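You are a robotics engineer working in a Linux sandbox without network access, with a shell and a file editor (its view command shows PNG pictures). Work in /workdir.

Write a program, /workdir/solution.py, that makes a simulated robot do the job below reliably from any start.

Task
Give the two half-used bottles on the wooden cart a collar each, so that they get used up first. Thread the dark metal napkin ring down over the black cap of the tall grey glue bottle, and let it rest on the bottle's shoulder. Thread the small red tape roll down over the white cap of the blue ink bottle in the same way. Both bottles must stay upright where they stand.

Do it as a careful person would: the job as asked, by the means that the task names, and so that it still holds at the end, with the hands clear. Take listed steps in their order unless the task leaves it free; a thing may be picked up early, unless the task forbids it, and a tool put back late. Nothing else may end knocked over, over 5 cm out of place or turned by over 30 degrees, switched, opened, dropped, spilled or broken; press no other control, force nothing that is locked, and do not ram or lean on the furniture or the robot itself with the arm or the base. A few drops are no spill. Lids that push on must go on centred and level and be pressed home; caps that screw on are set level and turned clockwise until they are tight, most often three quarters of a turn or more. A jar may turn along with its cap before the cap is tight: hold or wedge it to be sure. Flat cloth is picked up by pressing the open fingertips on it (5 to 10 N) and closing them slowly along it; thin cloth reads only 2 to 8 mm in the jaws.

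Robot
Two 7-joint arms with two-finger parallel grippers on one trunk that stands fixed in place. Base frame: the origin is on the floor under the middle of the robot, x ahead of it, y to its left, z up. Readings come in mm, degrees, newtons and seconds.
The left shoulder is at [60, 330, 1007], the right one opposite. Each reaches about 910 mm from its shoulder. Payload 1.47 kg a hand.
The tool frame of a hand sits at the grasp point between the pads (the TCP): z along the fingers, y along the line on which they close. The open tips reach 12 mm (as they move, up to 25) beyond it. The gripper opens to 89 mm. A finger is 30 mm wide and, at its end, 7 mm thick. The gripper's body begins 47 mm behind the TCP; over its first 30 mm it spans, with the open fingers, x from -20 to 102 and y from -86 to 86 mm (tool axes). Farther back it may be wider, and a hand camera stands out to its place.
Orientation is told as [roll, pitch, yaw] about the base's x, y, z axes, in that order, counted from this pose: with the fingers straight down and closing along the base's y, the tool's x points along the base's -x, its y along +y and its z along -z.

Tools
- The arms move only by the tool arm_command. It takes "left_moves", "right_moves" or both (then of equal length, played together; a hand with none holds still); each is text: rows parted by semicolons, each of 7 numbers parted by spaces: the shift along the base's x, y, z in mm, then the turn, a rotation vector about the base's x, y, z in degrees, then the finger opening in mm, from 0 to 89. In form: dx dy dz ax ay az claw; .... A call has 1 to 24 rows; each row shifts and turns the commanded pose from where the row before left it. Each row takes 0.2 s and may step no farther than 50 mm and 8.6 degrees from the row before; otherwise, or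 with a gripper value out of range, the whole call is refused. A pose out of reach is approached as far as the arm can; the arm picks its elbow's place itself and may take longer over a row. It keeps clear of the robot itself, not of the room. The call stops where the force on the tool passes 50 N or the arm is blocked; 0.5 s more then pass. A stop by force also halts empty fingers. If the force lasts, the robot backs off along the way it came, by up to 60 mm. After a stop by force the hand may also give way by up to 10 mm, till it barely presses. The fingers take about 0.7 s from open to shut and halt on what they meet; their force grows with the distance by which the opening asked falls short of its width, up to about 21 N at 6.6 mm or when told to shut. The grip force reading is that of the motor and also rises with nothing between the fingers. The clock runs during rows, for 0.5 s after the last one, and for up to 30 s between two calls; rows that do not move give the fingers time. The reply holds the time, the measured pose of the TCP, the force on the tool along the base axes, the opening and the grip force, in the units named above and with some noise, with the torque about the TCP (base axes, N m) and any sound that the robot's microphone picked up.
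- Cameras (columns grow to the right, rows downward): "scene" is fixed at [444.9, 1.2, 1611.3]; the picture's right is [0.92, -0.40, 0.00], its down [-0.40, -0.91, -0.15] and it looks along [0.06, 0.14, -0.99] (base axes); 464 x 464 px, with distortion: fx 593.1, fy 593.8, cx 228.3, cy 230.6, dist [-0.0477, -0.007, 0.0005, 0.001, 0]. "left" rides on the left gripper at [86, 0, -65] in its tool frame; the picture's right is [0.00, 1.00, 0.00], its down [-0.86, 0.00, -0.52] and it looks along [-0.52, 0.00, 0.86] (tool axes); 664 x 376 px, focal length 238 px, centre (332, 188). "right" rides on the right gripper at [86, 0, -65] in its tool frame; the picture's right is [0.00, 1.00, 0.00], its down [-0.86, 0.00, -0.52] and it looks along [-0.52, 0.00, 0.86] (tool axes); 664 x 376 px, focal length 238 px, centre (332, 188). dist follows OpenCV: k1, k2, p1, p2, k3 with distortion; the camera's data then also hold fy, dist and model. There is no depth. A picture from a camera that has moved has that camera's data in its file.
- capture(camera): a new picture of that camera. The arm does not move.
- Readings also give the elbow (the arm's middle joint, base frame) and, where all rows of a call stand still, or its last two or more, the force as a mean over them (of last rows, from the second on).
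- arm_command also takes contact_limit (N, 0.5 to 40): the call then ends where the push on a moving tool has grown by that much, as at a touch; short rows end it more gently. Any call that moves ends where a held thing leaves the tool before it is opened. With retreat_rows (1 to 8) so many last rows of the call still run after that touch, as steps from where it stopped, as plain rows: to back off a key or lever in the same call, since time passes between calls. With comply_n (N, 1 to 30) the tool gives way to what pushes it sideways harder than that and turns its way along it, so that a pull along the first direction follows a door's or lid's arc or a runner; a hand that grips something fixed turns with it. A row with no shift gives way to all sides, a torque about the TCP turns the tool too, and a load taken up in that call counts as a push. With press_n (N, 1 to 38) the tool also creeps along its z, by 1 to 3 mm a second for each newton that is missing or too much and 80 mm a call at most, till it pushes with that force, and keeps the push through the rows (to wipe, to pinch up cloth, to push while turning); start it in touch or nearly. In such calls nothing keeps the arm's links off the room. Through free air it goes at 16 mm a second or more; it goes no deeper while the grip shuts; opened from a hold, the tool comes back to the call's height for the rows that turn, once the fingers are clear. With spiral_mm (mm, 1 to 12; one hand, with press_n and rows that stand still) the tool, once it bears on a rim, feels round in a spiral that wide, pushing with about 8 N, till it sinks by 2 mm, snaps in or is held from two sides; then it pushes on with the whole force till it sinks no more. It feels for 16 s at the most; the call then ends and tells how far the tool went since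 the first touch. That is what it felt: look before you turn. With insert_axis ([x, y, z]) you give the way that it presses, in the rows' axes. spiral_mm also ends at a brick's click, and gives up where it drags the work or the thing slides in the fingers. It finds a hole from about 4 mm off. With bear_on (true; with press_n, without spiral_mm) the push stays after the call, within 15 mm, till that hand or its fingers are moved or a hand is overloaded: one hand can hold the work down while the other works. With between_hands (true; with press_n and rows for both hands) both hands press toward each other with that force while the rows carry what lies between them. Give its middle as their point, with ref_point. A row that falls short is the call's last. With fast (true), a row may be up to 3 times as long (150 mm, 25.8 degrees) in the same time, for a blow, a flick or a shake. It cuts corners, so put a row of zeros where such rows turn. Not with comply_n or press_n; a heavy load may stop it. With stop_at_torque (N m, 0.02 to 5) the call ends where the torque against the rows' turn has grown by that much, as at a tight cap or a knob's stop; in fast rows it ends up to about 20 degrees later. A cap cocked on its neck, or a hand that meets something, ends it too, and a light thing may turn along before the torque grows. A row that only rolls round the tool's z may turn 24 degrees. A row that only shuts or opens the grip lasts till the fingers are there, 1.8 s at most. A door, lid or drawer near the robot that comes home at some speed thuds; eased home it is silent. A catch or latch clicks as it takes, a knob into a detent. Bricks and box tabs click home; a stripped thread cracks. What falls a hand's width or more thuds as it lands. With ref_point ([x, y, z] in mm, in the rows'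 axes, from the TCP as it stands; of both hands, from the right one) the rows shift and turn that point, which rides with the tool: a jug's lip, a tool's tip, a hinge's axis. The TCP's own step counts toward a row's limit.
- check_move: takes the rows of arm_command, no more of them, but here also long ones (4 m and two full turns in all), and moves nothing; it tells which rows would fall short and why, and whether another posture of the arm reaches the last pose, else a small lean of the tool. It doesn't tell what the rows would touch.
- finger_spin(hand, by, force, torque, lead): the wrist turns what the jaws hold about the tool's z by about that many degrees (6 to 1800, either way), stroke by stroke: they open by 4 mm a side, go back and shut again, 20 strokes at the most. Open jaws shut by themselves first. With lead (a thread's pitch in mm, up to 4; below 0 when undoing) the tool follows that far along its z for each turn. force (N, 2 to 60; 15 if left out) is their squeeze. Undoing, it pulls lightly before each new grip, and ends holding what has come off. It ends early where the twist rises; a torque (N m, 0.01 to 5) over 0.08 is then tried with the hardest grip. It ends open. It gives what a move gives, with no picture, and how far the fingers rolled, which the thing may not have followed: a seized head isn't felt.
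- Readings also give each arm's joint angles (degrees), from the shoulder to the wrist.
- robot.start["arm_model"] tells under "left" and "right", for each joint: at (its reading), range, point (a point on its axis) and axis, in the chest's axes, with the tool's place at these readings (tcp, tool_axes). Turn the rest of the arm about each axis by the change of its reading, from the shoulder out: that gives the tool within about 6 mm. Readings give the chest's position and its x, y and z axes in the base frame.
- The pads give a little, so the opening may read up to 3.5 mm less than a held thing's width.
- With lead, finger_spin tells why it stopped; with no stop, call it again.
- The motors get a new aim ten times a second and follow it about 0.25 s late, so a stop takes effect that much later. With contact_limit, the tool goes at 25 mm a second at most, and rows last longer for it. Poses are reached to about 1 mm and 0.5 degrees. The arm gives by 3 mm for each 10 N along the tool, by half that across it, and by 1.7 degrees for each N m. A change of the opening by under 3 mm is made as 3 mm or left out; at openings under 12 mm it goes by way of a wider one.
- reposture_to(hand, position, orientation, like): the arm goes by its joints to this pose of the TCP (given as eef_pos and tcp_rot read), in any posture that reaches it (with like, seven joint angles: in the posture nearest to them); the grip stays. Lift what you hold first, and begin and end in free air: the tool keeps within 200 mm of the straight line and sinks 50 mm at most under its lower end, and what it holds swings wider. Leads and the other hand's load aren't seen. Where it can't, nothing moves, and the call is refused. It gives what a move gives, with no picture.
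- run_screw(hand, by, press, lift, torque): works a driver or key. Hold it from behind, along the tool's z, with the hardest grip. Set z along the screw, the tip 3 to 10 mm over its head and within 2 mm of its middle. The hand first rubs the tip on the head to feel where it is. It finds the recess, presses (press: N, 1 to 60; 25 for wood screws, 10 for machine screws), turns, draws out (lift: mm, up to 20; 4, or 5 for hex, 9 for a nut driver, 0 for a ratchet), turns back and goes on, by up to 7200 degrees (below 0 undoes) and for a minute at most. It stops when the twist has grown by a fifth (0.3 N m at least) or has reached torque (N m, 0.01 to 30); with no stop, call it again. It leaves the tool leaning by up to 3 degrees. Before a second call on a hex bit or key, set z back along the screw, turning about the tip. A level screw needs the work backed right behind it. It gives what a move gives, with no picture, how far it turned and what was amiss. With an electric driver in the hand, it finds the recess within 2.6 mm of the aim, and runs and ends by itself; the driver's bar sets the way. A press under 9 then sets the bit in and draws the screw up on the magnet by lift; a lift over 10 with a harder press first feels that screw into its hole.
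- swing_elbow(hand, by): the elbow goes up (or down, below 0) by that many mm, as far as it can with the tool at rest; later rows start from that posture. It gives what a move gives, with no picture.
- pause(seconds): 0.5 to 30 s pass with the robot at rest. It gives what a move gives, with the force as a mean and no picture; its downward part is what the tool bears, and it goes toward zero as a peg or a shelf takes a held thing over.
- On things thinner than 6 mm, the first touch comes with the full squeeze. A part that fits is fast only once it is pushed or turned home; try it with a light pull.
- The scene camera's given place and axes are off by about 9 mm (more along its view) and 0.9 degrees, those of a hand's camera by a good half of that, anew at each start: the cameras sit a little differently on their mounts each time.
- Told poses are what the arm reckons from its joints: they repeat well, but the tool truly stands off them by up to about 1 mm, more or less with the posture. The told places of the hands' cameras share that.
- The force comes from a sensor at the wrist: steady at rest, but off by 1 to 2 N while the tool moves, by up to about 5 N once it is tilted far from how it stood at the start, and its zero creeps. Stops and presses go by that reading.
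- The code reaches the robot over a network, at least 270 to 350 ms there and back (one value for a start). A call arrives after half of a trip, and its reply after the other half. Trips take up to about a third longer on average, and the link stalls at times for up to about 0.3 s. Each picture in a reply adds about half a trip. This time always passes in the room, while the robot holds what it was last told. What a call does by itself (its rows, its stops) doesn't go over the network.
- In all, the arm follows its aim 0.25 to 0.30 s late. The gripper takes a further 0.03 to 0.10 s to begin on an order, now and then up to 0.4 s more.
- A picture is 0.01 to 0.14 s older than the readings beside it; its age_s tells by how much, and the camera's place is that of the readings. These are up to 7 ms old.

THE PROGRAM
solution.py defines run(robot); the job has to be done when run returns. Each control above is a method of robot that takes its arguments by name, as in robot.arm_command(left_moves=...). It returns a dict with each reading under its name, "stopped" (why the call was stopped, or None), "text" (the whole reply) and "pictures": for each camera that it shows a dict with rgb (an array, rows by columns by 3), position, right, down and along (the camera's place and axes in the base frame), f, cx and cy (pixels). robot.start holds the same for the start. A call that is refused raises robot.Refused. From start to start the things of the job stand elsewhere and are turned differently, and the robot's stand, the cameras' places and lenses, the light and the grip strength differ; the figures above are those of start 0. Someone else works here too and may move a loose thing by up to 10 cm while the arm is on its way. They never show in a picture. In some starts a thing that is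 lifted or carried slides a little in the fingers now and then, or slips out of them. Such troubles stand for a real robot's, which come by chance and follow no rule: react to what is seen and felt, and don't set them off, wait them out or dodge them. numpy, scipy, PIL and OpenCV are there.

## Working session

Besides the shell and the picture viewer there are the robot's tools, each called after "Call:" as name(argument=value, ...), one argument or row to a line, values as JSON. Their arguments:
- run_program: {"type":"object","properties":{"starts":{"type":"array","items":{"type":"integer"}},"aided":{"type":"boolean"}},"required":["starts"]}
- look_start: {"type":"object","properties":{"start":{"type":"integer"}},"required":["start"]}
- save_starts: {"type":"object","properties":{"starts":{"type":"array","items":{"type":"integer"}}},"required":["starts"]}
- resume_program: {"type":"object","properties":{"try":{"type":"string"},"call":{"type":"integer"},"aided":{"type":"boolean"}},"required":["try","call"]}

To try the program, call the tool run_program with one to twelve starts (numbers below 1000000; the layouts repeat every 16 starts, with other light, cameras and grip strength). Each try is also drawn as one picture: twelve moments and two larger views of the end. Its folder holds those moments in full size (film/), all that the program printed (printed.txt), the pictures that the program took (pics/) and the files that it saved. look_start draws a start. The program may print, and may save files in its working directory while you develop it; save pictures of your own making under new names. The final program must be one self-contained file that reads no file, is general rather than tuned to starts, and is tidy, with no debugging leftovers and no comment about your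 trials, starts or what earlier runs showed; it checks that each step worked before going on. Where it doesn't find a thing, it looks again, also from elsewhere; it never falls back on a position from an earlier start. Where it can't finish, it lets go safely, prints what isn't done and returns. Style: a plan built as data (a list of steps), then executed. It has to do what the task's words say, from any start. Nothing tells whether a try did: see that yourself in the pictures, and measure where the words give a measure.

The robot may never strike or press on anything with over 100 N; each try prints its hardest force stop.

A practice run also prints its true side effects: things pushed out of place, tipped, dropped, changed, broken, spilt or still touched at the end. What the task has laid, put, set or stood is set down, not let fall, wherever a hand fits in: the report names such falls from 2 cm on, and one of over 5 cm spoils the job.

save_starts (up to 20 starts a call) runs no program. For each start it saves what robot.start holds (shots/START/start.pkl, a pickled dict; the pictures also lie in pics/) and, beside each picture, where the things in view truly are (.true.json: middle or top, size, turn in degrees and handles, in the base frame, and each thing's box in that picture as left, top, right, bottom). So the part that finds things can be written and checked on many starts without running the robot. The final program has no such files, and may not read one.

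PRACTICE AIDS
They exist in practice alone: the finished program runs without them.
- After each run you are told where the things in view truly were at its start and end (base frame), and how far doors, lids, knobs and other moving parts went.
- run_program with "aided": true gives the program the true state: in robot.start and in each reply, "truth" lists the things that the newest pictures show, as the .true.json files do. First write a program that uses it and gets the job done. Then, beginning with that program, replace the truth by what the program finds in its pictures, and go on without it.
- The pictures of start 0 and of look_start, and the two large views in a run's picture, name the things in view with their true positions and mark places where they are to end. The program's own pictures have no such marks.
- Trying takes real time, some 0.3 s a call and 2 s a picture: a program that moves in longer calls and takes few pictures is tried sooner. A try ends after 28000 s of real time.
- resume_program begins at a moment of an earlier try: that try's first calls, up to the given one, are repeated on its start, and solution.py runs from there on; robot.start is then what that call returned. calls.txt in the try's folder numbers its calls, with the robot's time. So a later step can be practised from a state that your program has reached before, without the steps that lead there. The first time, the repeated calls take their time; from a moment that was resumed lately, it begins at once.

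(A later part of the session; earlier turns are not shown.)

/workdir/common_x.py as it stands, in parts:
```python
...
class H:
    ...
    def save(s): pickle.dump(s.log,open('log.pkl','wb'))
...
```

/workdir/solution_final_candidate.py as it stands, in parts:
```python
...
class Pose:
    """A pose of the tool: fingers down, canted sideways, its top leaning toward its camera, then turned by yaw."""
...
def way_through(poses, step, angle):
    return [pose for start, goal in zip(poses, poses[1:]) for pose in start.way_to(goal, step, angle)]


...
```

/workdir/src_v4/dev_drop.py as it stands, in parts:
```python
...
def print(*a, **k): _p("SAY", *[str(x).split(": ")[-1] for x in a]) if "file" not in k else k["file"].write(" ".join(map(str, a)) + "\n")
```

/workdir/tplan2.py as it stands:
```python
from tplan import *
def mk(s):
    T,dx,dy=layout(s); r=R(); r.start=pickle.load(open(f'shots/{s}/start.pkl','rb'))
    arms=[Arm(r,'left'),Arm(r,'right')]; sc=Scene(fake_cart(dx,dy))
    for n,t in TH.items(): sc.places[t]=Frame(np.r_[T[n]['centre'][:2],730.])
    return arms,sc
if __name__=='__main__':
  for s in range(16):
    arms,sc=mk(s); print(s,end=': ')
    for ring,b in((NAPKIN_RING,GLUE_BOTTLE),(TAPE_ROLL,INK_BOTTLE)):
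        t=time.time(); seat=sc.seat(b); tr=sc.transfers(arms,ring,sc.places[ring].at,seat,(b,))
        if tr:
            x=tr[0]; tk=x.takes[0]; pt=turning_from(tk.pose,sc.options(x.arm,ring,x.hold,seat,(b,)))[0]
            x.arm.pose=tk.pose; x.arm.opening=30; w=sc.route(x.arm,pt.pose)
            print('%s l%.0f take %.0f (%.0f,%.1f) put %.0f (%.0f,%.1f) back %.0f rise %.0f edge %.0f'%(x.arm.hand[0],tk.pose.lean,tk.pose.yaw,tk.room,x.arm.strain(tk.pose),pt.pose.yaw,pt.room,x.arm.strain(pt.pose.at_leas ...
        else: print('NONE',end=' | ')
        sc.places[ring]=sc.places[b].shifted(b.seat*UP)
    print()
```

```bash
cd /workdir && cat src/p1_base.py src/p3_find.py src/p4_arm.py
```

```text
"""Thread the napkin ring over the glue bottle's cap and the tape roll over the ink bottle's cap.

Lengths are in mm, angles in degrees, places in the base frame unless a name says otherwise.
"""
from contextlib import suppress
from dataclasses import dataclass, field, replace
from functools import cached_property, lru_cache
from itertools import product

import cv2
import numpy as np
from scipy import ndimage
from scipy.spatial.transform import Rotation

UP = np.array([0.0, 0.0, 1.0])
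CART_TOP = 730.0
FINGERS_DOWN = np.diag([-1.0, 1.0, -1.0])


class Setback(Exception):
    """A step did not work out; the message tells what was seen or felt."""


class Impasse(Setback):
    """A setback that beginning again would not mend."""


# ---------------------------------------------------------------- the things

@dataclass(frozen=True)
class Thing:
    """A round thing: its outer profile as (radius, height) from foot to top, and its hole."""
    name: str
    profile: tuple
    bore: float = 0.0      # radius of a ring's hole
    seat: float = 0.0      # height at which a collar's foot rests on a bottle
    colour: str = ""
    cap_colour: str = ""

    @property
    def radius(self):
        return self.profile[0][0]

    @property
    def height(self):
        return self.profile[-1][1]

    @property
    def corners(self):
        """Points around each circle of the profile."""
        around = spokes(np.radians(np.arange(0, 360, 20)))
        return np.vstack([radius * around + height * UP for radius, height in self.profile])


NAPKIN_RING = Thing("napkin ring", ((17.95, 0), (17.95, 18.15)), bore=15.15, colour="olive")
TAPE_ROLL = Thing("tape roll", ((21.65, 0), (21.65, 14.85)), bore=14.4, colour="red")
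GLUE_BOTTLE = Thing("glue bottle", ((20.9, 3.2), (20.8, 89.1), (12.4, 99.1), (11.95, 124.1)),
                    seat=97.0, colour="grey", cap_colour="black")
INK_BOTTLE = Thing("ink bottle", ((17.0, 2.2), (16.75, 66.8), (10.5, 75.0), (10.1, 93.6)),
                   seat=74.0, colour="blue", cap_colour="white")
THINGS = (GLUE_BOTTLE, INK_BOTTLE, TAPE_ROLL, NAPKIN_RING)
BOTTLE_FOR = {NAPKIN_RING: GLUE_BOTTLE, TAPE_ROLL: INK_BOTTLE}


# ---------------------------------------------------------------- geometry

def turn(vector):
    return Rotation.from_rotvec(vector, degrees=True).as_matrix()


def unit(vectors):
    return vectors / np.maximum(np.linalg.norm(vectors, axis=-1, keepdims=True), 1e-9)


def grid(*axes):
    return np.stack(np.meshgrid(*axes, indexing="ij"), -1).reshape(-1, len(axes))


def spokes(angles):
    return np.stack([np.cos(angles), np.sin(angles), np.zeros_like(angles)], -1)


@dataclass(frozen=True, eq=False)
class Frame:
    """A place with axes (as columns). a @ b is b, given in a, seen from a's parent."""
    at: np.ndarray
    axes: np.ndarray = field(default_factory=lambda: np.eye(3))

    def __matmul__(self, other):
        return Frame(self.out(other.at), self.axes @ other.axes)

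    def inverse(self):
        return Frame(-self.at @ self.axes, self.axes.T)

    def out(self, points):
        return points @ self.axes.T + self.at

    def into(self, points):
        return (points - self.at) @ self.axes

    def shifted(self, by):
        return Frame(self.at + by, self.axes)


@dataclass(frozen=True, eq=False)
class Pose:
    """A pose of the tool: fingers down, canted sideways, its top leaning toward its camera, then turned by yaw."""
    at: np.ndarray
    yaw: float = 0.0
    lean: float = 0.0
    cant: float = 0.0

    @property
    def angles(self):
        return np.array([self.yaw, self.lean, self.cant], float)

    @cached_property
    def frame(self):
        swing = Rotation.from_euler("ZYX", self.angles * [1, -1, 1], degrees=True)
        return Frame(self.at, swing.as_matrix() @ FINGERS_DOWN)

    def shifted(self, by):
        return replace(self, at=self.at + by)

    def at_least(self, height):
        return self.shifted(max(height - self.at[2], 0) * UP)

    def is_like(self, other):
        return np.linalg.norm((self.at - other.at)[:2]) < 15 and all(abs(self.angles - other.angles) < [25, 10, 10])

    def way_to(self, goal, step, angle):
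        """Evenly spaced poses from here to the goal, at most step and angle apart."""
        shift, change = goal.at - self.at, goal.angles - self.angles
        swing = np.hypot(abs(change[0]) + abs(change[2]), change[1])
        count = int(np.ceil(max(np.linalg.norm(shift) / step, swing / angle) - 1e-3))
        return [Pose(self.at + k * shift, *(self.angles + k * change)) for k in np.arange(1, count + 1) / count]


def way_through(poses, step, angle):
    return [pose for start, goal in zip(poses, poses[1:]) for pose in start.way_to(goal, step, angle)]


def contains(thing, points, margin=0.0):
    """Which points, given in the thing's own frame, lie in it."""
    radius, height = np.hypot(points[..., 0], points[..., 1]), points[..., 2]
    radii, heights = np.transpose(thing.profile)
    return ((height > -margin) & (height < thing.height + margin)
            & (radius < np.interp(height, heights, radii) + margin)
            & (radius >= thing.bore - margin if thing.bore else True))


def outline(thing, eye):
    """Points and tangents of the edges that the thing shows to an eye, all in its own frame."""
    around = spokes(np.linspace(0, 2 * np.pi, 60, endpoint=False))
    corners = [(thing.bore, 0), *thing.profile, (thing.bore, thing.height)]
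    corners += corners[:1] if thing.bore else []
    corners = np.array(corners, float)
    normals = unit(np.diff(corners, axis=0)[:, ::-1] * [1, -1])
    points, tangents = [], []
    for k in range(1, len(corners) - (0 if thing.bore else 1)):
        circle = corners[k, 0] * around + corners[k, 1] * UP
        before, after = (np.sum((n[0] * around + n[1] * UP) * (eye - circle), 1) > 0
                         for n in (normals[k - 1], normals[k % len(normals)]))
        cap_foot = not thing.bore and k == len(corners) - 3
        shown = before & after if cap_foot else before != after
        points.append(circle[shown])
        tangents.append(np.cross(UP, around[shown]))
    distance, bearing = np.hypot(eye[0], eye[1]), np.arctan2(eye[1], eye[0])
    for (r0, z0), (r1, z1), normal in zip(thing.profile, thing.profile[1:], normals[1:]):
        cosine = (r0 - normal[1] * (eye[2] - z0) / normal[0]) / max(distance, 1e-6)
        if abs(cosine) < 1:
            count = int(np.clip((z1 - z0) / 2, 3, 20))
            for side in spokes(bearing + np.arccos(cosine) * np.array([1, -1])):
                line = np.linspace(r0 * side + z0 * UP, r1 * side + z1 * UP, count + 2)[1:-1]
                points.append(line)
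                tangents.append(np.tile(unit(line[1] - line[0]), (count, 1)))
    return np.vstack(points), np.vstack(tangents)


def hidden(points, eye, thing, frame, margin):
    """Which points the thing, standing at frame, hides from the eye."""
    start, ray = frame.into(points), unit(frame.into(eye) - frame.into(points))
    nearest = np.sum((thing.height / 2 * UP - start) * ray, 1)
    size = np.hypot(thing.radius, thing.height / 2) + max(margin, 0)
    steps = nearest[:, None] + np.arange(-size, size, 1.5)
    inside = contains(thing, start[:, None] + steps[..., None] * ray[:, None], margin)
    return (inside & (steps > 0)).any(1)


# ---------------------------------------------------------------- finding things

# How far a guess may be off, along and about the thing's own axes.
ON_CART = (8, 8, 1, 0, 0, 0)
ON_EDGE = (8, 1, 8, 0, 15, 0)
ON_SHOULDER = (2, 2, 2, 2, 2, 0)
IN_FINGERS = (2, 0.5, 1, 0.3, 3, 0)


@dataclass(frozen=True)
class Sighting:
    """A fit of a thing in a view, with marks from 0 to 1."""
    frame: Frame
    support: float     # share of its visible outline that lies on edges of the picture
    colour: float      # how well the colours suit it
    share: float       # share of its outline that nothing covers

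    @property
    def score(self):
        return self.support * self.colour * self.share ** 0.5

    @property
    def is_find(self):
        return self.support > 0.6 and self.colour > 0.45 and self.share > 0.5

    @property
    def confirms(self):
        return self.share > 0.3 and self.support > 0.6 and self.colour > (0.15 if self.support > 0.8 else 0.35)

    @property
    def refutes(self):
        return self.share > 0.6 and (self.support < 0.35 or self.support < 0.7 and self.colour < 0.25)


def sight(view, thing, foot, others):
    """Fit a thing that stands upright near this place."""
    frame, support = view.locate(thing, Frame(np.append(foot[:2], CART_TOP)), ON_CART, others)
    return Sighting(frame, support, view.colour_match(thing, frame.at[None], others)[0],
                    view.edges(thing, frame, others)[2])


def sight_ring(view, ring, guess, slack, others):
    """Fit a ring that does not lie flat on the cart."""
    frame, support = view.locate(ring, guess, slack, others)
    rim = frame.out(spokes(np.radians(np.arange(0, 360, 20))) * (ring.radius + ring.bore) / 2 + (ring.height - 2) * UP)
    shown = view.shows(rim, others)
    colour = np.sum(view.likeness(ring.colour, rim) * shown) / (shown.sum() + 1)
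    return Sighting(frame, support, colour, view.edges(ring, frame, others)[2])


def standing_on_edge(ring, place, heading):
    """The frame of a ring that stands on its edge at this place, with its axis along the heading."""
    axis = spokes(np.radians(heading))
    middle = np.append(place[:2], CART_TOP + ring.radius)
    return Frame(middle - ring.height / 2 * axis, np.column_stack([np.cross(UP, axis), UP, axis]))


def search_on_edge(view, ring, cart, others):
    """The best sighting of a ring that stands on its edge anywhere on the cart, or None."""
    feet = cart.places(0)
    feet = feet[view.shows(feet + ring.radius * UP)]
    if not len(feet):
        return None
    around = spokes(np.radians(np.arange(0, 360, 45)))
    body = np.vstack([around * 8 + 1.7 * ring.radius * UP, around * 8 + 0.3 * ring.radius * UP])
    beside = feet[:, None] + around * (ring.radius + 14) + ring.radius * UP
    match = (view.likeness(ring.colour, feet[:, None] + body).mean(1) * (1 - view.likeness(ring.colour, beside).mean(1))
             * (view.likeness("wood", beside).mean(1) > 0.35))
    sightings = []
    for _ in range(3):
        if match.max() > 0.3:
            foot = feet[match.argmax()]
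            match = match * (np.linalg.norm(feet - foot, axis=1) > 10)
            rough = max((sight_ring(view, ring, standing_on_edge(ring, foot, heading), ON_EDGE, others)
                         for heading in np.arange(0.0, 180.0, 22.5)), key=lambda s: s.support)
            sightings.append(sight_ring(view, ring, rough.frame, ON_EDGE, others))
    return max((s for s in sightings if s.is_find and s.share > 0.75), key=lambda s: s.score, default=None)


def search(view, thing, cart, others):
    """The best sighting of a thing that stands upright anywhere on the cart, or None."""
    feet = cart.places(thing.radius - 10)
    feet = feet[view.within(view.pixels(feet + thing.height / 2 * UP))]
    match = view.colour_match(thing, feet) if len(feet) else np.zeros(1)
    sightings = []
    while len(sightings) < 5 and match.max() > 0.4:
        foot = feet[match.argmax()]
        match = match * (np.linalg.norm(feet - foot, axis=1) > 7)
        rough = sight(view, thing, foot, others)
        sightings.append(sight(view, thing, rough.frame.at, others) if rough.support > 0.3 else rough)
    return max((s for s in sightings if s.is_find), key=lambda s: s.score, default=None)


def measure_hold(view, ring, hold):
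    """Where the ring sits in the tool frame now, given where it sat, and the share of its outline that fits."""
    slides = [(0, 0), (4, 0), (-4, 0), (0, -4), (0, 3), (4, -4), (-4, -4), (0, -8)]
    fits = [view.locate(ring, view.tool @ hold @ Frame(np.array([ahead, 0.0, up])), IN_FINGERS, fingers=False)
            for ahead, up in slides]
    best = max(fits, key=lambda fit: fit[1])
    frame, support = best if best[1] > fits[0][1] + 0.06 else fits[0]
    return view.tool.inverse() @ frame, support


# ---------------------------------------------------------------- an arm

OPEN = 89.0
REST_JOINTS = [25, -33, -19, 131, -10, 80, -169]


class Arm:
    """One arm with its gripper and its camera."""

    def __init__(self, robot, hand):
        self.robot, self.hand = robot, hand
        self.side = 1 if hand == "left" else -1
        self.shoulder = np.array(robot.start["chest position"]) + [60, 330 * self.side, 0]
        self.rest = Pose(np.array([380.0, 330.0 * self.side, 1050.0]), 25.0 * self.side)
        self.read(robot.start)
        self.pose, self.commanded = Pose(self.tool.at, robot.start[f"{hand}_tcp_rot"][2]), self.tool
        self.opening, self.rest_joints = OPEN, self.joints
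        self.mount = self.wood = None
        self.cramped = False       # it has fallen short of a pose though nothing stopped it

    def read(self, reply):
        axes = Rotation.from_euler("xyz", reply[f"{self.hand}_tcp_rot"], degrees=True).as_matrix() @ FINGERS_DOWN
        self.tool = Frame(np.array(reply[f"{self.hand}_eef_pos"], float), axes)
        self.gap = reply[f"{self.hand}_finger_gap"]
        self.joints = np.array(reply[f"{self.hand}_joint angles"], float)
        self.stopped = reply["stopped"]

    def reset_posture(self):
        """Go to rest by the joints, into a posture far from their limits."""
        self.read(self.robot.reposture_to(hand=self.hand, position=self.rest.at.tolist(),
                                          orientation=[0, 0, self.rest.yaw], like=REST_JOINTS))
        self.pose, self.commanded = replace(self.rest, at=self.tool.at), self.tool
        if self.from_rest() > 15:
            raise Setback(f"the {self.hand} arm did not get to its resting place")
        self.rest_joints, self.cramped = self.joints, False

    def from_rest(self):
        return np.linalg.norm(self.tool.at - self.rest.at)

    def unwound(self, yaw, place):
        """The same yaw, in the one turn that the last joint can reach above this place."""
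        ahead = np.degrees(np.arctan2(*(place - self.shoulder)[1::-1]))
        return ahead + self.side * (self.side * (yaw - ahead) % 360)

    def wrist(self, pose):
        """Where the forearm ends for the pose."""
        return pose.frame.out(76 * unit(pose.frame.into(self.shoulder) * [1, 1, 0]) - 247 * UP)

    def stretch(self, pose):
        """How far the arm has to stretch for the pose: 0 within easy reach, 1 at full length."""
        return max(0, (np.linalg.norm(self.wrist(pose) - self.shoulder) - 575) / 63)

    def strain(self, pose):
        """How near the pose lies to the limits of the arm's length and of its last joint, from 0 to 1."""
        to_shoulder = pose.frame.into(self.shoulder)
        roll = self.side * np.degrees(np.arctan2(to_shoulder[1], to_shoulder[0])) % 360
        return max(self.stretch(pose), (24 - roll) / 14, (roll - 250) / 90)

    def rows(self, poses):
        rows, last = [], self.commanded
        for pose in poses:
            swing = Rotation.from_matrix(pose.frame.axes @ last.axes.T).as_rotvec(degrees=True)
            rows.append(" ".join(f"{value:.3f}" for value in (*(pose.at - last.at), *swing, self.opening)))
            last = pose.frame
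        return {f"{self.hand}_moves": ";".join(rows)}

    def reaches(self, *poses):
        """Ask the robot whether the arm can go through these poses."""
        answer = self.robot.check_move(**self.rows(way_through((self.pose, *poses), 400, 75) or poses))
        return f"{self.hand} hand would fall short" not in answer

    def follow(self, poses, touch=None):
        """Go through the poses, a row each, and come to a halt. Tells whether it got to the last."""
        poses = [*poses, poses[-1]] if poses else []
        limit = {"contact_limit": touch} if touch else {}
        for done in range(0, len(poses), 24):
            part = poses[done:done + 24]
            self.read(self.robot.arm_command(**self.rows(part), **limit))
            miss = self.tool.at - part[-1].at
            if self.stopped or np.linalg.norm(miss) > 4:
                near = min(part, key=lambda p: np.linalg.norm(p.at - self.tool.at)
                           + 100 * np.linalg.norm(p.frame.axes - self.tool.axes))
                self.pose, self.commanded = replace(near, at=self.tool.at), self.tool
                self.cramped |= not self.stopped
                return False
            self.pose = part[-1]
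            twist = Rotation.from_matrix(self.tool.axes @ self.pose.frame.axes.T).as_rotvec(degrees=True)
            self.commanded = Frame(self.pose.at + 0.25 * miss, turn(0.25 * twist) @ self.pose.frame.axes)
        return True

    def move(self, *goals, step=35.0, touch=None):
        """Go straight from goal to goal."""
        if not self.follow(way_through((self.pose, *goals), step, 7.0), touch):
            raise Setback(self.stopped or f"the {self.hand} hand fell short")

    def set_fingers(self, opening):
        self.opening = opening
        rows = ";".join([f"0 0 0 0 0 0 {opening:.1f}"] * 4)
        self.read(self.robot.arm_command(**{f"{self.hand}_moves": rows}))

    def shoot(self):
        """A picture with the tool's pose and the fingers' gap."""
        return self.robot.capture(camera=self.hand)["pictures"][self.hand], self.tool, self.gap

    def view(self):
        return View(*self.shoot(), self.mount, self.wood)

    def overview(self):
        """Views of the cart from three sides; the open fingers in them tell how the camera sits."""
        side, shots = self.side, []
        self.set_fingers(OPEN)
        for x, y, yaw, lean in ((560, 110, 0, 0), (580, -60, -15, 10), (590, -25, 75, 0)):
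            self.move(Pose(np.array([x, 30 + side * y, 1005.0]), side * yaw, lean))
            shots.append(self.shoot())
        mount, support = camera_mount([shot[0] for shot in shots], self.gap)
        if support < 0.6:
            raise Setback(f"the {self.hand} camera does not show its fingers clearly")
        self.mount, self.wood = mount, wood_tint([View(*shot, mount, None) for shot in shots])
        return [View(*shot, mount, self.wood) for shot in shots]
```

```bash
cd /workdir && cat src/p2_see.py src/dev_tail.py
```

```text
# ---------------------------------------------------------------- the hand's shape

def fingertip(gap):
    """How far the fingertips reach beyond the TCP at this opening."""
    return 24.6 - 13.0 * (gap / 89.0) ** 2


def finger_blocks(gap):
    """Pads and their links as blocks (low corner, high corner) in the tool frame."""
    side, tip = gap / 2, fingertip(gap)
    blocks = np.array([[[-15.5, side, tip - 38], [15.5, side + 7.5, tip]],
                       [[-10, side, tip - 48], [10, side + 14, tip - 8]],
                       [[-15, side - 4, tip - 62], [15, side + 24, tip - 40]],
                       [[-12, side, tip - 78], [12, side + 38, tip - 56]],
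                       [[-9, 30, -90], [9, side + 48, tip - 66]]])
    return np.vstack([blocks, blocks * [1, -1, 1]])


def block_points(block, spacing):
    """Points spread over the faces of a block."""
    points = grid(*(np.linspace(a, b, max(2, int(abs(b - a) / spacing) + 1)) for a, b in zip(*block)))
    return points[(np.isclose(points, block[0]) | np.isclose(points, block[1])).any(1)]


@lru_cache(None)
def hand_points(gap):
    """Points all over the hand in the tool frame: fingers, body, camera and wrist."""
    body = np.array([[[-29, -52, -85], [29, 52, -47]], [[-38, -52, -150], [38, 52, -85]],
                     [[-58, -19, -127], [-30, 19, -83]], [[30, -16, -135], [90, 16, -85]],
                     [[70, -16, -105], [110, 16, -52]]], float)
    wrist = [56 * spokes(np.radians(np.arange(0, 360, 20))) - depth * UP for depth in range(150, 300, 20)]
    return np.vstack([block_points(block, 11) for block in (*finger_blocks(gap), *body)] + wrist)


# ---------------------------------------------------------------- pictures

CAMERA_MOUNT = Frame(np.array([86.0, 0.0, -65.0]),
                     unit(np.array([[0, 1, 0], [-0.856, 0, -0.517], [-0.517, 0, 0.856]])).T)
# Straight edges of an open finger that its camera sees; y counts from the pad's face.
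FINGER_EDGES = (((-14.5, -0.2, 6.5), (-14.5, -0.2, -22.5), 24), ((11.0, -0.2, 11.0), (-11.0, -0.2, 11.0), 14),
                ((14.8, 6.0, 10.9), (14.8, 2.5, 10.9), 4), ((16.1, 6.3, -1.5), (16.1, 6.3, 8.5), 10),
                ((7.9, 13.4, -22.5), (7.9, 13.4, -7.5), 16))
# Mean and spread of (log brightness, log green/red, log blue/red), counted from the cart's wood.
COLOURS = {"wood": ((-0.1, 0.0, 0.0), (0.45, 0.08, 0.17)),
           "olive": ((-0.8, 0.15, 0.28), (0.52, 0.12, 0.23)),
           "red": ((-0.3, -0.65, -0.24), (0.7, 0.22, 0.28)),
           "grey": ((0.55, 0.38, 0.80), (0.45, 0.10, 0.20)),
           "black": ((-0.35, 0.35, 0.72), (0.3, 0.08, 0.18)),
           "blue": ((0.05, 0.70, 1.65), (0.6, 0.28, 0.42)),
           "white": ((0.95, 0.38, 0.76), (0.3, 0.09, 0.17)),
           "dark green": ((-0.4, 0.48, 0.77), (0.35, 0.08, 0.16))}
CONTRAST = np.array([[0.33, 0.33, 0.33], [1.2, -1.2, 0], [0.5, 0.5, -1.0]], np.float32).T


def sample(image, pixels):
    """The image's values at fractional pixel places, in an array of any shape."""
    flat = pixels.reshape(-1, 2).astype(np.float32)
    padded = np.concatenate([flat, np.zeros((512 - len(flat) % 512, 2), np.float32)])
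    values = cv2.remap(image, padded.reshape(-1, 512, 2), None, cv2.INTER_LINEAR,
                       borderMode=cv2.BORDER_REPLICATE)
    channels = image.shape[2:]
    return values.reshape(-1, *channels)[:len(flat)].reshape(*pixels.shape[:-1], *channels)


class Picture:
    """A picture with its lens; points are given in the camera's frame."""

    def __init__(self, rgb, lens):
        self.image = rgb.astype(np.float32)
        self.focal, self.centre = lens["f"], np.array([lens["cx"], lens["cy"]]) - 0.5

    def project(self, points):
        return self.focal * points[..., :2] / np.maximum(points[..., 2:], 5.0) + self.centre

    def within(self, pixels):
        rows, columns = self.image.shape[:2]
        return (pixels > 3).all(-1) & (pixels < [columns - 4, rows - 4]).all(-1)

    def normals(self, points, tangents):
        return unit(self.project(points + 0.1 * tangents) - self.project(points))[:, ::-1] * [-1, 1]

    def nearest_edges(self, pixels, normals, reach):
        """For each pixel, how far along its normal the likeliest edge lies, and how clear it is."""
        steps = np.arange(-reach - 1.5, reach + 1.6, 0.5)
        lines = pixels[:, None] + steps[:, None] * normals[:, None]
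        colours = sum(sample(self.image, lines + k * normals[:, None, ::-1] * [1, -1]) for k in (-1, 0, 1)) / 3
        change = np.linalg.norm((colours[:, 4:] - colours[:, :-4]) @ CONTRAST, axis=-1)
        change /= colours.mean((1, 2))[:, None] + 20
        before, here, after, steps = change[:, :-2], change[:, 1:-1], change[:, 2:], steps[3:-3]
        peaks = np.where((here >= before) & (here > after), here, 0)
        best = np.arange(len(pixels)), np.argmax(np.sqrt(peaks) * np.exp(-0.5 * (steps / reach) ** 2), 1)
        bend = np.minimum(before[best] - 2 * here[best] + after[best], -1e-6)
        offsets = steps[best[1]] + np.clip(0.25 * (before[best] - after[best]) / bend, -0.5, 0.5)
        return offsets, np.clip((peaks[best] - 0.04) / 0.14, 0, 1)

    def fit(self, edges, guess, slack, reaches=(5, 3, 2, 2)):
        """Move a body till its edges lie on the picture's. Gives its frame and the share that fits.

        edges(frame) gives visible points and tangents in the body's own frame; slack is the
        likely error of the guess along and about the body's axes.
        """
        frame, total, stiffness = guess, np.zeros(6), 1 / np.maximum(slack, 1e-3) ** 2
        for reach in reaches:
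            points, tangents = edges(frame)
            if len(points) < 15:
                return frame, 0.0
            pixels = self.project(frame.out(points))
            normals = self.normals(frame.out(points), tangents @ frame.axes.T)
            offsets, clarity = self.nearest_edges(pixels, normals, reach)
            motions = [*np.eye(3), *(np.cross(axis, points) for axis in np.radians(np.eye(3)))]
            slopes = np.stack([np.sum((self.project(frame.out(points + 0.01 * m)) - pixels) * normals, 1) * 100
                               for m in motions], 1)
            step = np.zeros(6)
            for scale in reach * np.array([1, 0.5, 0.3, 0.25, 0.25]):
                weighted = slopes.T * clarity / (1 + ((offsets - slopes @ step) / scale) ** 2)
                step = np.linalg.solve(weighted @ slopes + np.diag(stiffness), weighted @ offsets - stiffness * total)
            total += step
            frame = guess @ Frame(total[:3], turn(total[3:]))
        return frame, float(np.mean(clarity * (np.abs(offsets - slopes @ step) < 1.1)))


def camera_mount(pictures, gap):
    """Where a hand's camera sits in the tool frame, from the outline of its open fingers."""
    picture = Picture(np.max([p["rgb"] for p in pictures], 0), pictures[0])
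    points, tangents = [], []
    for side in (1, -1):
        for start, end, count in FINGER_EDGES:
            line = (np.linspace(start, end, count) + [0, gap / 2, 0]) * [1, side, 1]
            points.append(line)
            tangents.append(np.tile(side * unit(line[1] - line[0]), (count, 1)))
    points, tangents = np.vstack(points), np.vstack(tangents)
    tool = CAMERA_MOUNT.inverse()
    outward = 3 * picture.normals(tool.out(points), tangents @ tool.axes.T)
    light = np.log(picture.image.mean(2) + 10)
    light = np.minimum(light, np.percentile(light, 40))
    shifts = grid(np.arange(-15, 15.1, 1.5), np.arange(-15, 15.1, 1.5), np.arange(-27, 27.1, 3))
    pixels = picture.project(tool.out(points) + shifts[:, None])
    contrast = (sample(light, pixels + outward) - sample(light, pixels - outward)) * picture.within(pixels)

    def edges(frame):
        shown = picture.within(picture.project(frame.out(points)))
        return points[shown], tangents[shown]

    tool, support = picture.fit(edges, tool.shifted(shifts[np.argmax(contrast.mean(1))]), [9, 9, 9, 1.5, 1.5, 1.5])
    return tool.inverse(), support


class View(Picture):
    """A hand camera's picture, placed in the base frame."""

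    def __init__(self, picture, tool, gap, mount, wood):
        super().__init__(picture["rgb"], picture)
        self.tool, self.camera, self.wood = tool, tool @ mount, wood
        logs = np.log(cv2.GaussianBlur(self.image, (0, 0), 0.8) + 6)
        self.tint = np.dstack([logs.mean(2), logs[..., 1] - logs[..., 0], logs[..., 2] - logs[..., 0]])
        self.covered = np.zeros(logs.shape[:2], np.uint8)
        for block in finger_blocks(gap):
            self.cover(tool.out(block_points(block, np.inf)))

    def pixels(self, points):
        return self.project(self.camera.into(points))

    def cover(self, corners):
        """From now on, leave out the part of the picture that a convex body with these corners takes up."""
        hull = cv2.convexHull(self.pixels(corners).round().astype(np.int32))
        self.covered |= cv2.dilate(cv2.fillConvexPoly(np.zeros_like(self.covered), hull, 1), np.ones((7, 7), np.uint8))

    def shows(self, points, others=(), fingers=True):
        """Which points are in the picture, hidden neither by the fingers nor by the other things."""
        pixels = self.pixels(points)
        shown = self.within(pixels)
        if fingers:
            shown &= sample(self.covered, pixels) == 0
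        for thing, frame in others:
            shown &= ~hidden(points, self.camera.at, thing, frame, 1.5)
        return shown

    def likeness(self, colour, points):
        """From 0 to 1: how much the picture has that colour at these points."""
        mean, spread = np.float32(COLOURS[colour])
        distance = np.sum(((sample(self.tint, self.pixels(points)) - self.wood - mean) / spread) ** 2, -1)
        return 1 / (1 + (distance / 2.5) ** 3)

    def edges(self, thing, frame, others, fingers=True):
        """The visible edge points and tangents of a thing at frame, and the share that nothing covers."""
        points, tangents = outline(thing, frame.into(self.camera.at))
        facing = ~hidden(frame.out(points), self.camera.at, thing, frame, -0.3)
        shown = facing & self.shows(frame.out(points), others, fingers)
        return points[shown], tangents[shown], shown.sum() / max(facing.sum(), 1)

    def locate(self, thing, guess, slack, others=(), fingers=True):
        """Fit the thing's outline near the guess. Gives its frame and the share of the outline that fits."""
        frame, support = self.fit(lambda f: self.edges(thing, self.camera @ f, others, fingers)[:2],
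                                  self.camera.inverse() @ guess, slack)
        return self.camera @ frame, support

    def colour_match(self, thing, feet, others=()):
        """For each place of the foot, from 0 to 1: how well the colours suit the upright thing."""
        toward = unit((self.camera.at - feet) * [1, 1, 0])
        axes = np.stack([toward, np.cross(UP, toward), np.broadcast_to(UP, toward.shape)], 1)
        around, front = spokes(np.radians(np.arange(0, 360, 36))), spokes(np.radians([-60, -30, 0, 30, 60]))
        if thing.bore:
            top = around * (thing.radius + thing.bore) / 2 + thing.height * UP
            parts = [(thing.colour, np.vstack([top, front * (thing.radius - 1) + thing.height / 2 * UP])),
                     ("wood", around * (thing.radius + 12) + thing.height / 2 * UP)]
        else:
            body = front * (thing.radius - 2)
            parts = [(thing.cap_colour, around * thing.profile[-1][0] * 0.7 + (thing.height - 2) * UP),
                     (thing.colour, np.vstack([body + (thing.profile[1][1] - drop) * UP for drop in (0, 10)])),
                     ("wood", front * (thing.radius + 10))]
        match = np.ones(len(feet))
        for colour, offsets in parts:
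            points = feet[:, None] + offsets @ axes
            shown = self.shows(points.reshape(-1, 3), others).reshape(len(feet), -1)
            match *= (np.sum(self.likeness(colour, points) * shown, 1) + 0.3) / (shown.sum(1) + 1)
        return match ** (1 / len(parts))


def wood_tint(views):
    """The tint of the cart's wood, which fills most of the middle of these views."""
    points = grid(np.arange(590, 710, 6.0), np.arange(-150, 150, 6.0), [CART_TOP])
    return np.median(np.vstack([sample(view.tint, view.pixels(points[view.shows(points)])) for view in views]), 0)


# ---------------------------------------------------------------- the cart

class Cart:
    """A map of the cart's top: the row of tall boxes at its back and the flat bags on it."""
    CELL = 3.0
    XS, YS = np.arange(420.0, 961.0, CELL), np.arange(-345.0, 346.0, CELL)
    BOX_HEIGHT, LID_OVERHANG, BAG_HEIGHT = 240.0, 3.0, 30.0
    DEPTH = 240.0      # of the bare wood in front of the nearest box

    def __init__(self, views):
        self.cells = grid(self.XS, self.YS, [CART_TOP])

        def merged(measure, unseen, height=0.0):
            points = self.cells + height * UP
            seen = np.array([view.shows(points) for view in views])
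            total = np.sum(seen * [measure(view, points) for view in views], 0)
            return ((total + 0.1 * unseen) / (seen.sum(0) + 0.1)).reshape(len(self.XS), -1)

        self.wood = merged(lambda view, points: view.likeness("wood", points), 0.5)
        pale = merged(lambda view, points: (sample(view.tint, view.pixels(points))[:, 2] > view.wood[2] + 0.22)
                      * (1 - view.likeness("dark green", points)), 0.0)
        bags = merged(lambda view, points: view.likeness("dark green", points), 0.5, self.BAG_HEIGHT)
        self.back = self.find_back(pale)
        self.to_boxes = self.signed_distance(self.XS[:, None] >= self.back - self.LID_OVERHANG)
        self.to_bags = self.signed_distance(self.largest_patch(ndimage.binary_opening(bags > 0.6, np.ones((15, 15)))))

    def find_back(self, pale):
        """For each y, the x at which the wood ends at the foot of the boxes: a line with few steps."""
        def mean_over(layer, first, last):
            padded = np.pad(layer, ((40, 40), (0, 0)), mode="edge")
            return np.mean([padded[40 + k:40 + k + len(layer)] for k in range(first, last + 1)], 0)

        foot = (np.sqrt(mean_over(self.wood, -2, -1) * mean_over(pale, 0, 1))
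                * mean_over(self.wood, -12, -1) * mean_over(pale * (1 - self.wood), 0, 40) ** 2).T
        jumps = np.abs(self.XS[:, None] - self.XS)
        price = np.minimum(jumps, 6.0 + 0.05 * jumps)
        totals = [foot[0]]
        for column in foot[1:]:
            totals.append(column + np.max(totals[-1] - price, 1))
        line = [totals[-1].argmax()]
        for total in totals[-2::-1]:
            line.append(np.argmax(total - price[line[-1]]))
        if totals[-1].max() < 12:
            raise Setback("the boxes at the back of the cart were not made out")
        return ndimage.minimum_filter1d(self.XS[line[::-1]] - self.CELL / 2, 7)

    @staticmethod
    def largest_patch(mask):
        patch = np.zeros(mask.shape, np.uint8)
        contours = cv2.findContours(np.uint8(mask), cv2.RETR_EXTERNAL, cv2.CHAIN_APPROX_SIMPLE)[0]
        if contours:
            cv2.fillConvexPoly(patch, cv2.convexHull(max(contours, key=cv2.contourArea)), 1)
        return patch > 0

    def signed_distance(self, taken):
        if not taken.any():
            return np.full(taken.shape, 500.0)
        outside, inside = ndimage.distance_transform_edt(~taken), ndimage.distance_transform_edt(taken)
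        return np.where(taken, 0.5 - inside, outside - 0.5) * self.CELL

    def read(self, layer, points):
        return sample(np.float32(layer), (points[..., 1::-1] - [self.YS[0], self.XS[0]]) / self.CELL)

    @property
    def front(self):
        return self.back.min() - self.DEPTH

    def places(self, margin):
        """The cells of the cart's top that lie this far from the boxes."""
        return self.cells[(self.read(self.to_boxes, self.cells) > margin) & (self.cells[:, 0] > self.front - 5)]

    def gaps(self, points):
        """For the boxes and for the bags: how far the points lie beside them and above them."""
        height = points[:, 2] - CART_TOP
        return [(self.read(self.to_boxes, points), height - self.BOX_HEIGHT),
                (self.read(self.to_bags, points), height - self.BAG_HEIGHT)]


# ======== development wrapper (not part of the final program)
import pickle as _pk, time as _tm, traceback as _tb
_LOG = []; _F = open("trace.txt", "w")
np.set_printoptions(suppress=True, precision=2, linewidth=220)
def _p(*a): print(*a, file=_F); _F.flush()
class _Rec:
    def __init__(s, r): s._r = r; s.start = r.start; s.Refused = r.Refused; s.n = 0; _LOG.append(("start", {}, {k: v for k, v in r.start.items() if k != "pictures"}))
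    def __getattr__(s, name):
        def f(**k):
            s.n += 1
            r = getattr(s._r, name)(**k); _LOG.append((name, k, r))
            if name in ("arm_command", "reposture_to"):
                h = k.get("hand") or ("left" if "left_moves" in k else "right")
                _p(" #%d" % s.n, h[0], r["time_s"], r[h + "_eef_pos"], r[h + "_tcp_rot"], "gap", r[h + "_finger_gap"], "F", r[h + "_ft_force"], "M", r[h + "_moment"], r["stopped"] or "", r.get("sound", ""))
            if name == "check_move" and "fall short" in r["text"]: _p(" #%d" % s.n, r["text"][:300])
            return r
        return f
def _wrap(cls, name, after=None):
    old = getattr(cls, name)
    def new(self, *a, **k):
        if after is None: _p(name, *[getattr(x, "name", "") for x in a])
        r = old(self, *a, **k)
        if after: after(self, r, *a)
        return r
    new.__name__ = name; setattr(cls, name, new); return new
def _seen(j, r, v):
    _p("  look", sum(l[0] == "capture" for l in _LOG), *["%s%s%s" % (t.name[:4], ("" if t in r else "?") + ("|" if j.scene.is_on_edge(t) else ""), j.scene.places[t].at if t in j.scene.places else "-") for t in THINGS if t is not j.ring],
       *(["hold", j.hold.at, "lean %.1f" % pose_for(j.hold, np.zeros(3), 0).lean, "sup %.2f" % _S[0], "foot", j.foot()] if j.ring else []))
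_S = [0]; _mh = measure_hold
def measure_hold(*a):
    r = _mh(*a); _S[0] = r[1]; return r
_wrap(Job, "take_in", _seen)
_VIEWS = []; _ti = Job.take_in
def _take_in(j, v):
    fr = lambda f: (f.at, f.axes)
    d = dict(rgb=v.image.astype(np.uint8), f=v.focal, c=v.centre + .5, tool=fr(v.tool), mount=fr(j.arm.mount), wood=v.wood, gap=j.arm.gap, hand=j.arm.hand,
             before={t.name: fr(f) for t, f in j.scene.places.items()}, ring=j.ring and j.ring.name, hold=j.ring and fr(j.hold), n=sum(l[0] == "capture" for l in _LOG), cart={k: getattr(j.scene.cart, k) for k in ("back", "to_boxes", "to_bags")})
    _VIEWS.append(d); r = _ti(j, v)
    d.update(after={t.name: fr(f) for t, f in j.scene.places.items()}, seen=[t.name for t in r], fallen=[t.name for t in j.scene.fallen], truth=_LOG[-1][2].get("truth"), hold2=j.ring and fr(j.hold)); return r
Job.take_in = _take_in
_wrap(Job, "reachable", lambda j, o, *_: _p("  option", j.arm.hand, "yaw %.0f lean %.0f room %.0f strain %.1f cant %.0f" % (o.pose.yaw, o.pose.lean, o.room, j.arm.strain(o.pose), o.pose.cant)))
_wrap(Job, "creep", lambda j, t, *_: _p("  creep touched", t, "foot", j.foot() if j.ring else j.arm.tool.at))
for _n in ("pick_up", "topple", "drag", "set_down", "recover", "look_around", "release"): _wrap(Job, _n)
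_wrap(Arm, "reset_posture")
_rec = Job.recover
def _recover(j):
    import sys
    e = sys.exc_info()[1]; _p("SAY", type(e).__name__, str(e)[:110])
    if not isinstance(e, Setback): _p(_tb.format_exc())
    try: _rec(j)
    except Exception: _p(_tb.format_exc()); raise
Job.recover = _recover
_run = run
def run(robot):
    t = _tm.process_time()
    try: _run(_Rec(robot))
    except Exception: _p(_tb.format_exc()); print(_tb.format_exc()[-900:])
    finally:
        _p("cpu %.0f" % (_tm.process_time() - t)); _pk.dump(_VIEWS, open("views.pkl", "wb"))
```

```bash
cd /workdir && python -c "
from PIL import Image
d='runs/033_start7006/pics/'
ims=[Image.open(d+n).convert('RGB') for n in ['038_right.png','044_right.png','087_left.png','096_left.png']]
W,H=ims[0].size
o=Image.new('RGB',(2*W,2*H))
for k,i in enumerate(ims): o.paste(i.point(lambda v:255*(v/255)**0.7),((k%2)*W,(k//2)*H))
o.save('/tmp/m7006.png')
"; ls runs/033_start7006 runs/033_start7006/film; ls /workdir
```

```text
runs/033_start7006:
calls.txt
film
film.png
pics
printed.txt
solution.py

runs/033_start7006/film:
00_0s.png
01_13s.png
02_29s.png
03_44s.png
04_56s.png
05_68s.png
06_74s.png
07_85s.png
08_98s.png
09_114s.png
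10_128s.png
11_138s.png
E.npy
__pycache__
ba.py
brief.py
build.sh
cal.pkl
common_x.py
crop.py
data.py
ed.py
fing0.py
fing1.py
geo0.py
geo1.py
geo2.py
lib.py
m.png
m2.png
m_hand.png
m_scene.png
mkcal.py
mont.py
obs.pkl
outline.py
pics
plan_after.txt
plan_before.txt
replay.py
res.py
runs
shots
solution.py
solution_final_candidate.py
src
src_v1
src_v2
src_v3
src_v4
start0
summ.py
t1.py
t1110.py
t2.py
t3.py
t4.py
t5.py
t5013.py
tbias.py
tcart.py
tcart2.py
tdrop.py
tedge.py
tedge2.py
tface.py
tfalse.py
tfalse2.py
tfeas.py
tfeas2.py
thook.py
thook2.py
thook3.py
tmoved.py
tplan.py
tplan2.py
tsee.py
tshape.py
tshare.py
```

View /tmp/m7006.png

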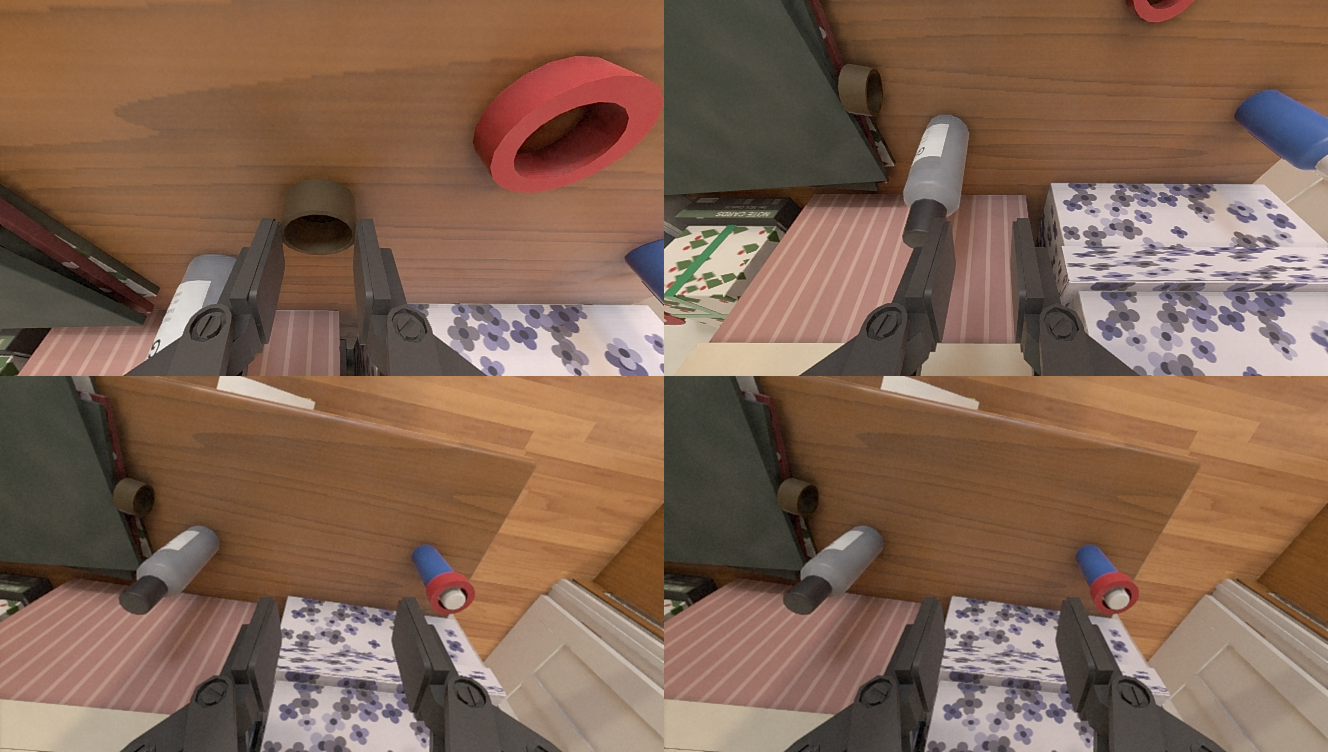

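```bash
cd /workdir && cat src/dev_drop.py src/dev_edge.py; cat tedge2.py | head -60; cat replay.py | head -50; cat summ.py; cat ed.py; grep -l "slipped" runs/*/printed.txt | wc -l; grep -l "slipped" runs/*/printed.txt
```

```text
# ---- drop experiment
_rng = np.random.default_rng(int(_tm.time())); _N = {}; _travel = Job.travel
def _drop_travel(j, goal):
    arm = j.arm
    if j.ring and _N.get(j.ring, 0) < 5 and np.linalg.norm((goal.at - arm.pose.at)[:2]) > 20:
        _N[j.ring] = _N.get(j.ring, 0) + 1
        way = j.scene.route(arm, goal); way = [p for a, b in zip([arm.pose] + way, way) for p in a.way_to(b, 22, 7)]
        k = _rng.integers(1, len(way) + 1); arm.follow(way[:max(k - 3, 1)]); part = way[max(k - 3, 0):k + 1]
        rows = arm.rows(part)[arm.hand + "_moves"].split(";"); rows[-2:] = [r.rsplit(" ", 1)[0] + " 60" for r in rows[-2:]]
        arm.read(arm.robot.arm_command(**{arm.hand + "_moves": ";".join(rows)})); arm.pose = part[-1]; arm.commanded = arm.tool
        r = arm.robot.pause(seconds=2); _p("DROP", j.ring.name, "at", part[-1].at[:2].round(), [(t["name"][:4], t["centre"], t["size"]) for t in arm.robot.capture(camera="scene").get("truth", []) if t["name"][-4:] == j.ring.name[-4:]])
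        raise Setback("dropped")
    _travel(j, goal)
Job.travel = _drop_travel
PLAN[3:5] = [Stage(s.aim, s.steps, s.things, 16) for s in PLAN[3:5]]
def print(*a, **k): _p("SAY", *[str(x).split(": ")[-1] for x in a]) if "file" not in k else k["file"].write(" ".join(map(str, a)) + "\n")

# ---- on-edge experiment
_rng = np.random.default_rng(int(_tm.time()))
def _stand(j, ring, bottle):
    if ring is TAPE_ROLL or j.ring: return
    j.find_things(ring, bottle); sc = j.scene; src = sc.places[ring].at; best = []
    hold = planned_hold(ring, 30, 0)
    cells = sc.cart.cells[(np.abs(sc.cart.cells[:, 1]) < 130)]; cells = cells[sc.space_at(ring, cells) > 32]
    for arm in j.arms:
        takes = best_first(sc.options(arm, ring, hold, src))
        if not takes: continue
        for spot in cells[_rng.choice(len(cells), 30)]:
            for yaw in range(30, 150, 15):
                p = Pose(np.zeros(3), arm.side * yaw, -50); c = (p.frame @ hold).out(ring.height / 2 * UP)
                p = p.shifted(spot + (ring.radius + 4.5) * UP - c)
                pts = p.frame.out(hand_points(approach_opening(ring)))
                if max(arm.strain(p), arm.strain(p.at_least(900))) < .5 and sc.room(p, approach_opening(ring), (ring,)) > 10 and pts[:, 2].min() > 731.5: best.append((arm, takes, p))
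    if not best: _p("no edge pose"); return
    arm, takes, p = best[_rng.integers(len(best))]
    j.pick_up(ring, Transfer(arm, hold, takes, 10))
    j.travel(Pose(p.at * [1, 1, 0] + 900 * UP, p.yaw, 0)); arm.move(p.at_least(900), step=20); arm.move(p, step=12)
    arm.set_fingers(approach_opening(ring)); arm.move(p.at_least(900), step=12); arm.move(Pose(arm.pose.at, p.yaw, 0))
    sc.fallen.add(ring); j.ring = None
    _p("EDGE", [(t["name"][:4], t["centre"], t["yaw"], t["tilt"]) for t in arm.robot.capture(camera="scene").get("truth", []) if t["name"][-4:] == ring.name[-4:]])
    arm.set_fingers(2 * ring.radius - 8)
def _flat(j, ring, bottle):
    j.find_things(ring, bottle); _p("EDGE seen", j.scene.is_on_edge(ring), j.scene.middle(ring)); j.lay_flat(ring, bottle); _p("EDGE flat", j.scene.middle(ring))
PLAN[3:7] = [Stage("edge", (_stand,), PLAN[3].things, 2), Stage("flat", (_flat,), PLAN[3].things, 4)] * 4 + [PLAN[3]]
def print(*a, **k): "file" in k and k["file"].write(" ".join(map(str, a)) + "\n")
from tplan2 import *
# how near the front edge does a turn take the ring, by lean and yaw range?
for s in (5,8):
  arms,sc=mk(s); arm=arms[1]; arm.opening=30; ring=NAPKIN_RING
  print('layout',s)
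  for lean in (0,15,30,-25):
    hold=planned_hold(ring,lean,0); o=[]
    for y0,y1 in ((0,-90),(0,-130),(0,-180),(-90,-270),(-130,-230),(-200,-290),(0,-290)):
        x=sc.cart.front+130
        a=pose_for(hold,np.array([x,-90,870.]),y0); b=pose_for(hold,np.array([x,40,870.]),y1); arm.pose=a
        try: w=sc.route(arm,b); o.append('%d..%d:%.0f'%(y0,y1,w[1].at[0]-sc.cart.front))
        except Setback: o.append('%d..%d:none'%(y0,y1))
    print(lean,*o)
import sys,os,pickle
run=os.path.abspath(sys.argv[1]); L=pickle.load(open(run+'/log.pkl','rb')); src=open('/workdir/solution.py').read()
os.makedirs('/tmp/rp',exist_ok=True); os.chdir('/tmp/rp')
class R:
    class Refused(Exception): pass
    start=L[0][2]; i=0
    def __getattr__(s,n):
        def f(**k):
            R.i+=1; assert L[R.i][0]==n; return L[R.i][2]
        return f
exec(src); globals()['run'](R())
import pickle,json,sys,glob,os
ids=sorted(int(os.path.basename(p)) for p in glob.glob('shots/*'))
for s in ids:
    d=pickle.load(open(f'shots/{s}/start.pkl','rb'))
    T={}
    seen={}
    for c in ['scene','left','right']:
        for t in json.load(open(f'shots/{s}/pics/000_{c}.true.json'))['things']:
            T[t['name']]=t
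            if 'box' in t: seen.setdefault(t['name'],[]).append(c[0])
    print(s,'L',d['left_eef_pos'],d['left_tcp_rot'],'R',d['right_eef_pos'],d['right_tcp_rot'],'cam',d['pictures']['scene']['position'],d['pictures']['scene']['f'],d['pictures']['left']['f'],d['pictures']['scene']['rgb'].shape,d['pictures']['left']['rgb'].shape)
    for n in ['napkin ring','glue bottle','paper tape roll','ink bottle','card box']:
        t=T.get(n)
        if t: print('    ',n,t['centre'],t['size'],t['yaw'],t['foot_top_z'],seen.get(n))
    print('    others',[k for k in T if k not in ['napkin ring','glue bottle','paper tape roll','ink bottle','card box']])
def sub(f,*pairs):
    s=open('/workdir/src/'+f).read()
    for a,b in pairs:
        assert s.count(a)==1,(f,a,s.count(a)); s=s.replace(a,b)
    open('/workdir/src/'+f,'w').write(s)
11
runs/013_start1107/printed.txt
runs/013_start1110/printed.txt
runs/013_start1113/printed.txt
runs/014_start1118/printed.txt
runs/029_start1211/printed.txt
runs/029_start1215/printed.txt
runs/030_start5013/printed.txt
runs/030_start5016/printed.txt
runs/031_start5013/printed.txt
runs/033_start7006/printed.txt
runs/033_start7007/printed.txt
```

```bash
cd /workdir && cp -r src src_v5 && python - <<'E'
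import numpy as np, solution as S
p=S.Pose(np.array([500.,0,940]),10)
print("way between equal poses:", S.way_through([p,p,p,p],20,10))
E
ls runs | tail -40; cat t5013.py
```

```text
way between equal poses: []
029_start1217
029_start1218
029_start1219
030_start5008
030_start5009
030_start5010
030_start5011
030_start5012
030_start5013
030_start5014
030_start5015
030_start5016
030_start5017
030_start5018
030_start5019
031_start5013
032_start6000
032_start6001
032_start6002
032_start6003
032_start6004
032_start6005
032_start6006
032_start6007
032_start6008
032_start6009
032_start6010
032_start6011
033_start6012
033_start6013
033_start6014
033_start6015
033_start7000
033_start7001
033_start7002
033_start7003
033_start7004
033_start7005
033_start7006
033_start7007
from tplan2 import *
import json
d=json.load(open('runs/030_start5013/pics/049_right.json'))
cam=Frame(np.array(d['position']),np.array([d['right'],d['down'],d['along']]).T); tool=cam@CAMERA_MOUNT.inverse()
foot=tool.out(planned_hold(NAPKIN_RING,30,0).at); print(foot, tool.axes[:,2])
d=json.load(open('runs/030_start5013/pics/059_right.json'))
cam=Frame(np.array(d['position']),np.array([d['right'],d['down'],d['along']]).T); print('slip at',(cam@CAMERA_MOUNT.inverse()).out(planned_hold(NAPKIN_RING,30,0).at))
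arms,sc=mk(5); ring,b=NAPKIN_RING,GLUE_BOTTLE; sc.places[ring]=Frame(np.r_[foot[:2],730]); print('front',sc.cart.front)
for x in sc.transfers(arms,ring,sc.places[ring].at,sc.seat(b),(b,))[:10]:
    tk=x.takes[0]; pt=turning_from(tk.pose,sc.options(x.arm,ring,x.hold,sc.seat(b),(b,)))[0]
    print(x.arm.hand,'lean %.0f take %.0f (%.0f) put %.0f (%.0f) merit %.1f room %.1f'%(tk.pose.lean,tk.pose.yaw,tk.room,pt.pose.yaw,pt.room,x.merit,x.room))
```

```bash
cd /workdir && cat tplan2.py | head -50; nproc; cat runs/033_start7006/pics/044_right.json | head -c 900
```

```text
from tplan import *
def mk(s):
    T,dx,dy=layout(s); r=R(); r.start=pickle.load(open(f'shots/{s}/start.pkl','rb'))
    arms=[Arm(r,'left'),Arm(r,'right')]; sc=Scene(fake_cart(dx,dy))
    for n,t in TH.items(): sc.places[t]=Frame(np.r_[T[n]['centre'][:2],730.])
    return arms,sc
if __name__=='__main__':
  for s in range(16):
    arms,sc=mk(s); print(s,end=': ')
    for ring,b in((NAPKIN_RING,GLUE_BOTTLE),(TAPE_ROLL,INK_BOTTLE)):
        t=time.time(); seat=sc.seat(b); tr=sc.transfers(arms,ring,sc.places[ring].at,seat,(b,))
        if tr:
            x=tr[0]; tk=x.takes[0]; pt=turning_from(tk.pose,sc.options(x.arm,ring,x.hold,seat,(b,)))[0]
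            x.arm.pose=tk.pose; x.arm.opening=30; w=sc.route(x.arm,pt.pose)
            print('%s l%.0f take %.0f (%.0f,%.1f) put %.0f (%.0f,%.1f) back %.0f rise %.0f edge %.0f'%(x.arm.hand[0],tk.pose.lean,tk.pose.yaw,tk.room,x.arm.strain(tk.pose),pt.pose.yaw,pt.room,x.arm.strain(pt.pose.at_least(910)),max(w[0].at[0]-w[1].at[0],w[3].at[0]-w[2].at[0]),w[1].at[2]-w[0].at[2],min(w[1].at[0],w[2].at[0])-sc.cart.back.min()+220),end=' | ')
        else: print('NONE',end=' | ')
        sc.places[ring]=sc.places[b].shifted(b.seat*UP)
    print()
2
{"position": [597.2, -55.2, 938.8], "right": [-0.004, 1.0, 0.0016], "down": [0.6878, 0.0017, 0.7259], "along": [0.7259, 0.0039, -0.6878], "f": 237.5, "cx": 332.0, "cy": 188.0, "age_s": 0.014}
```

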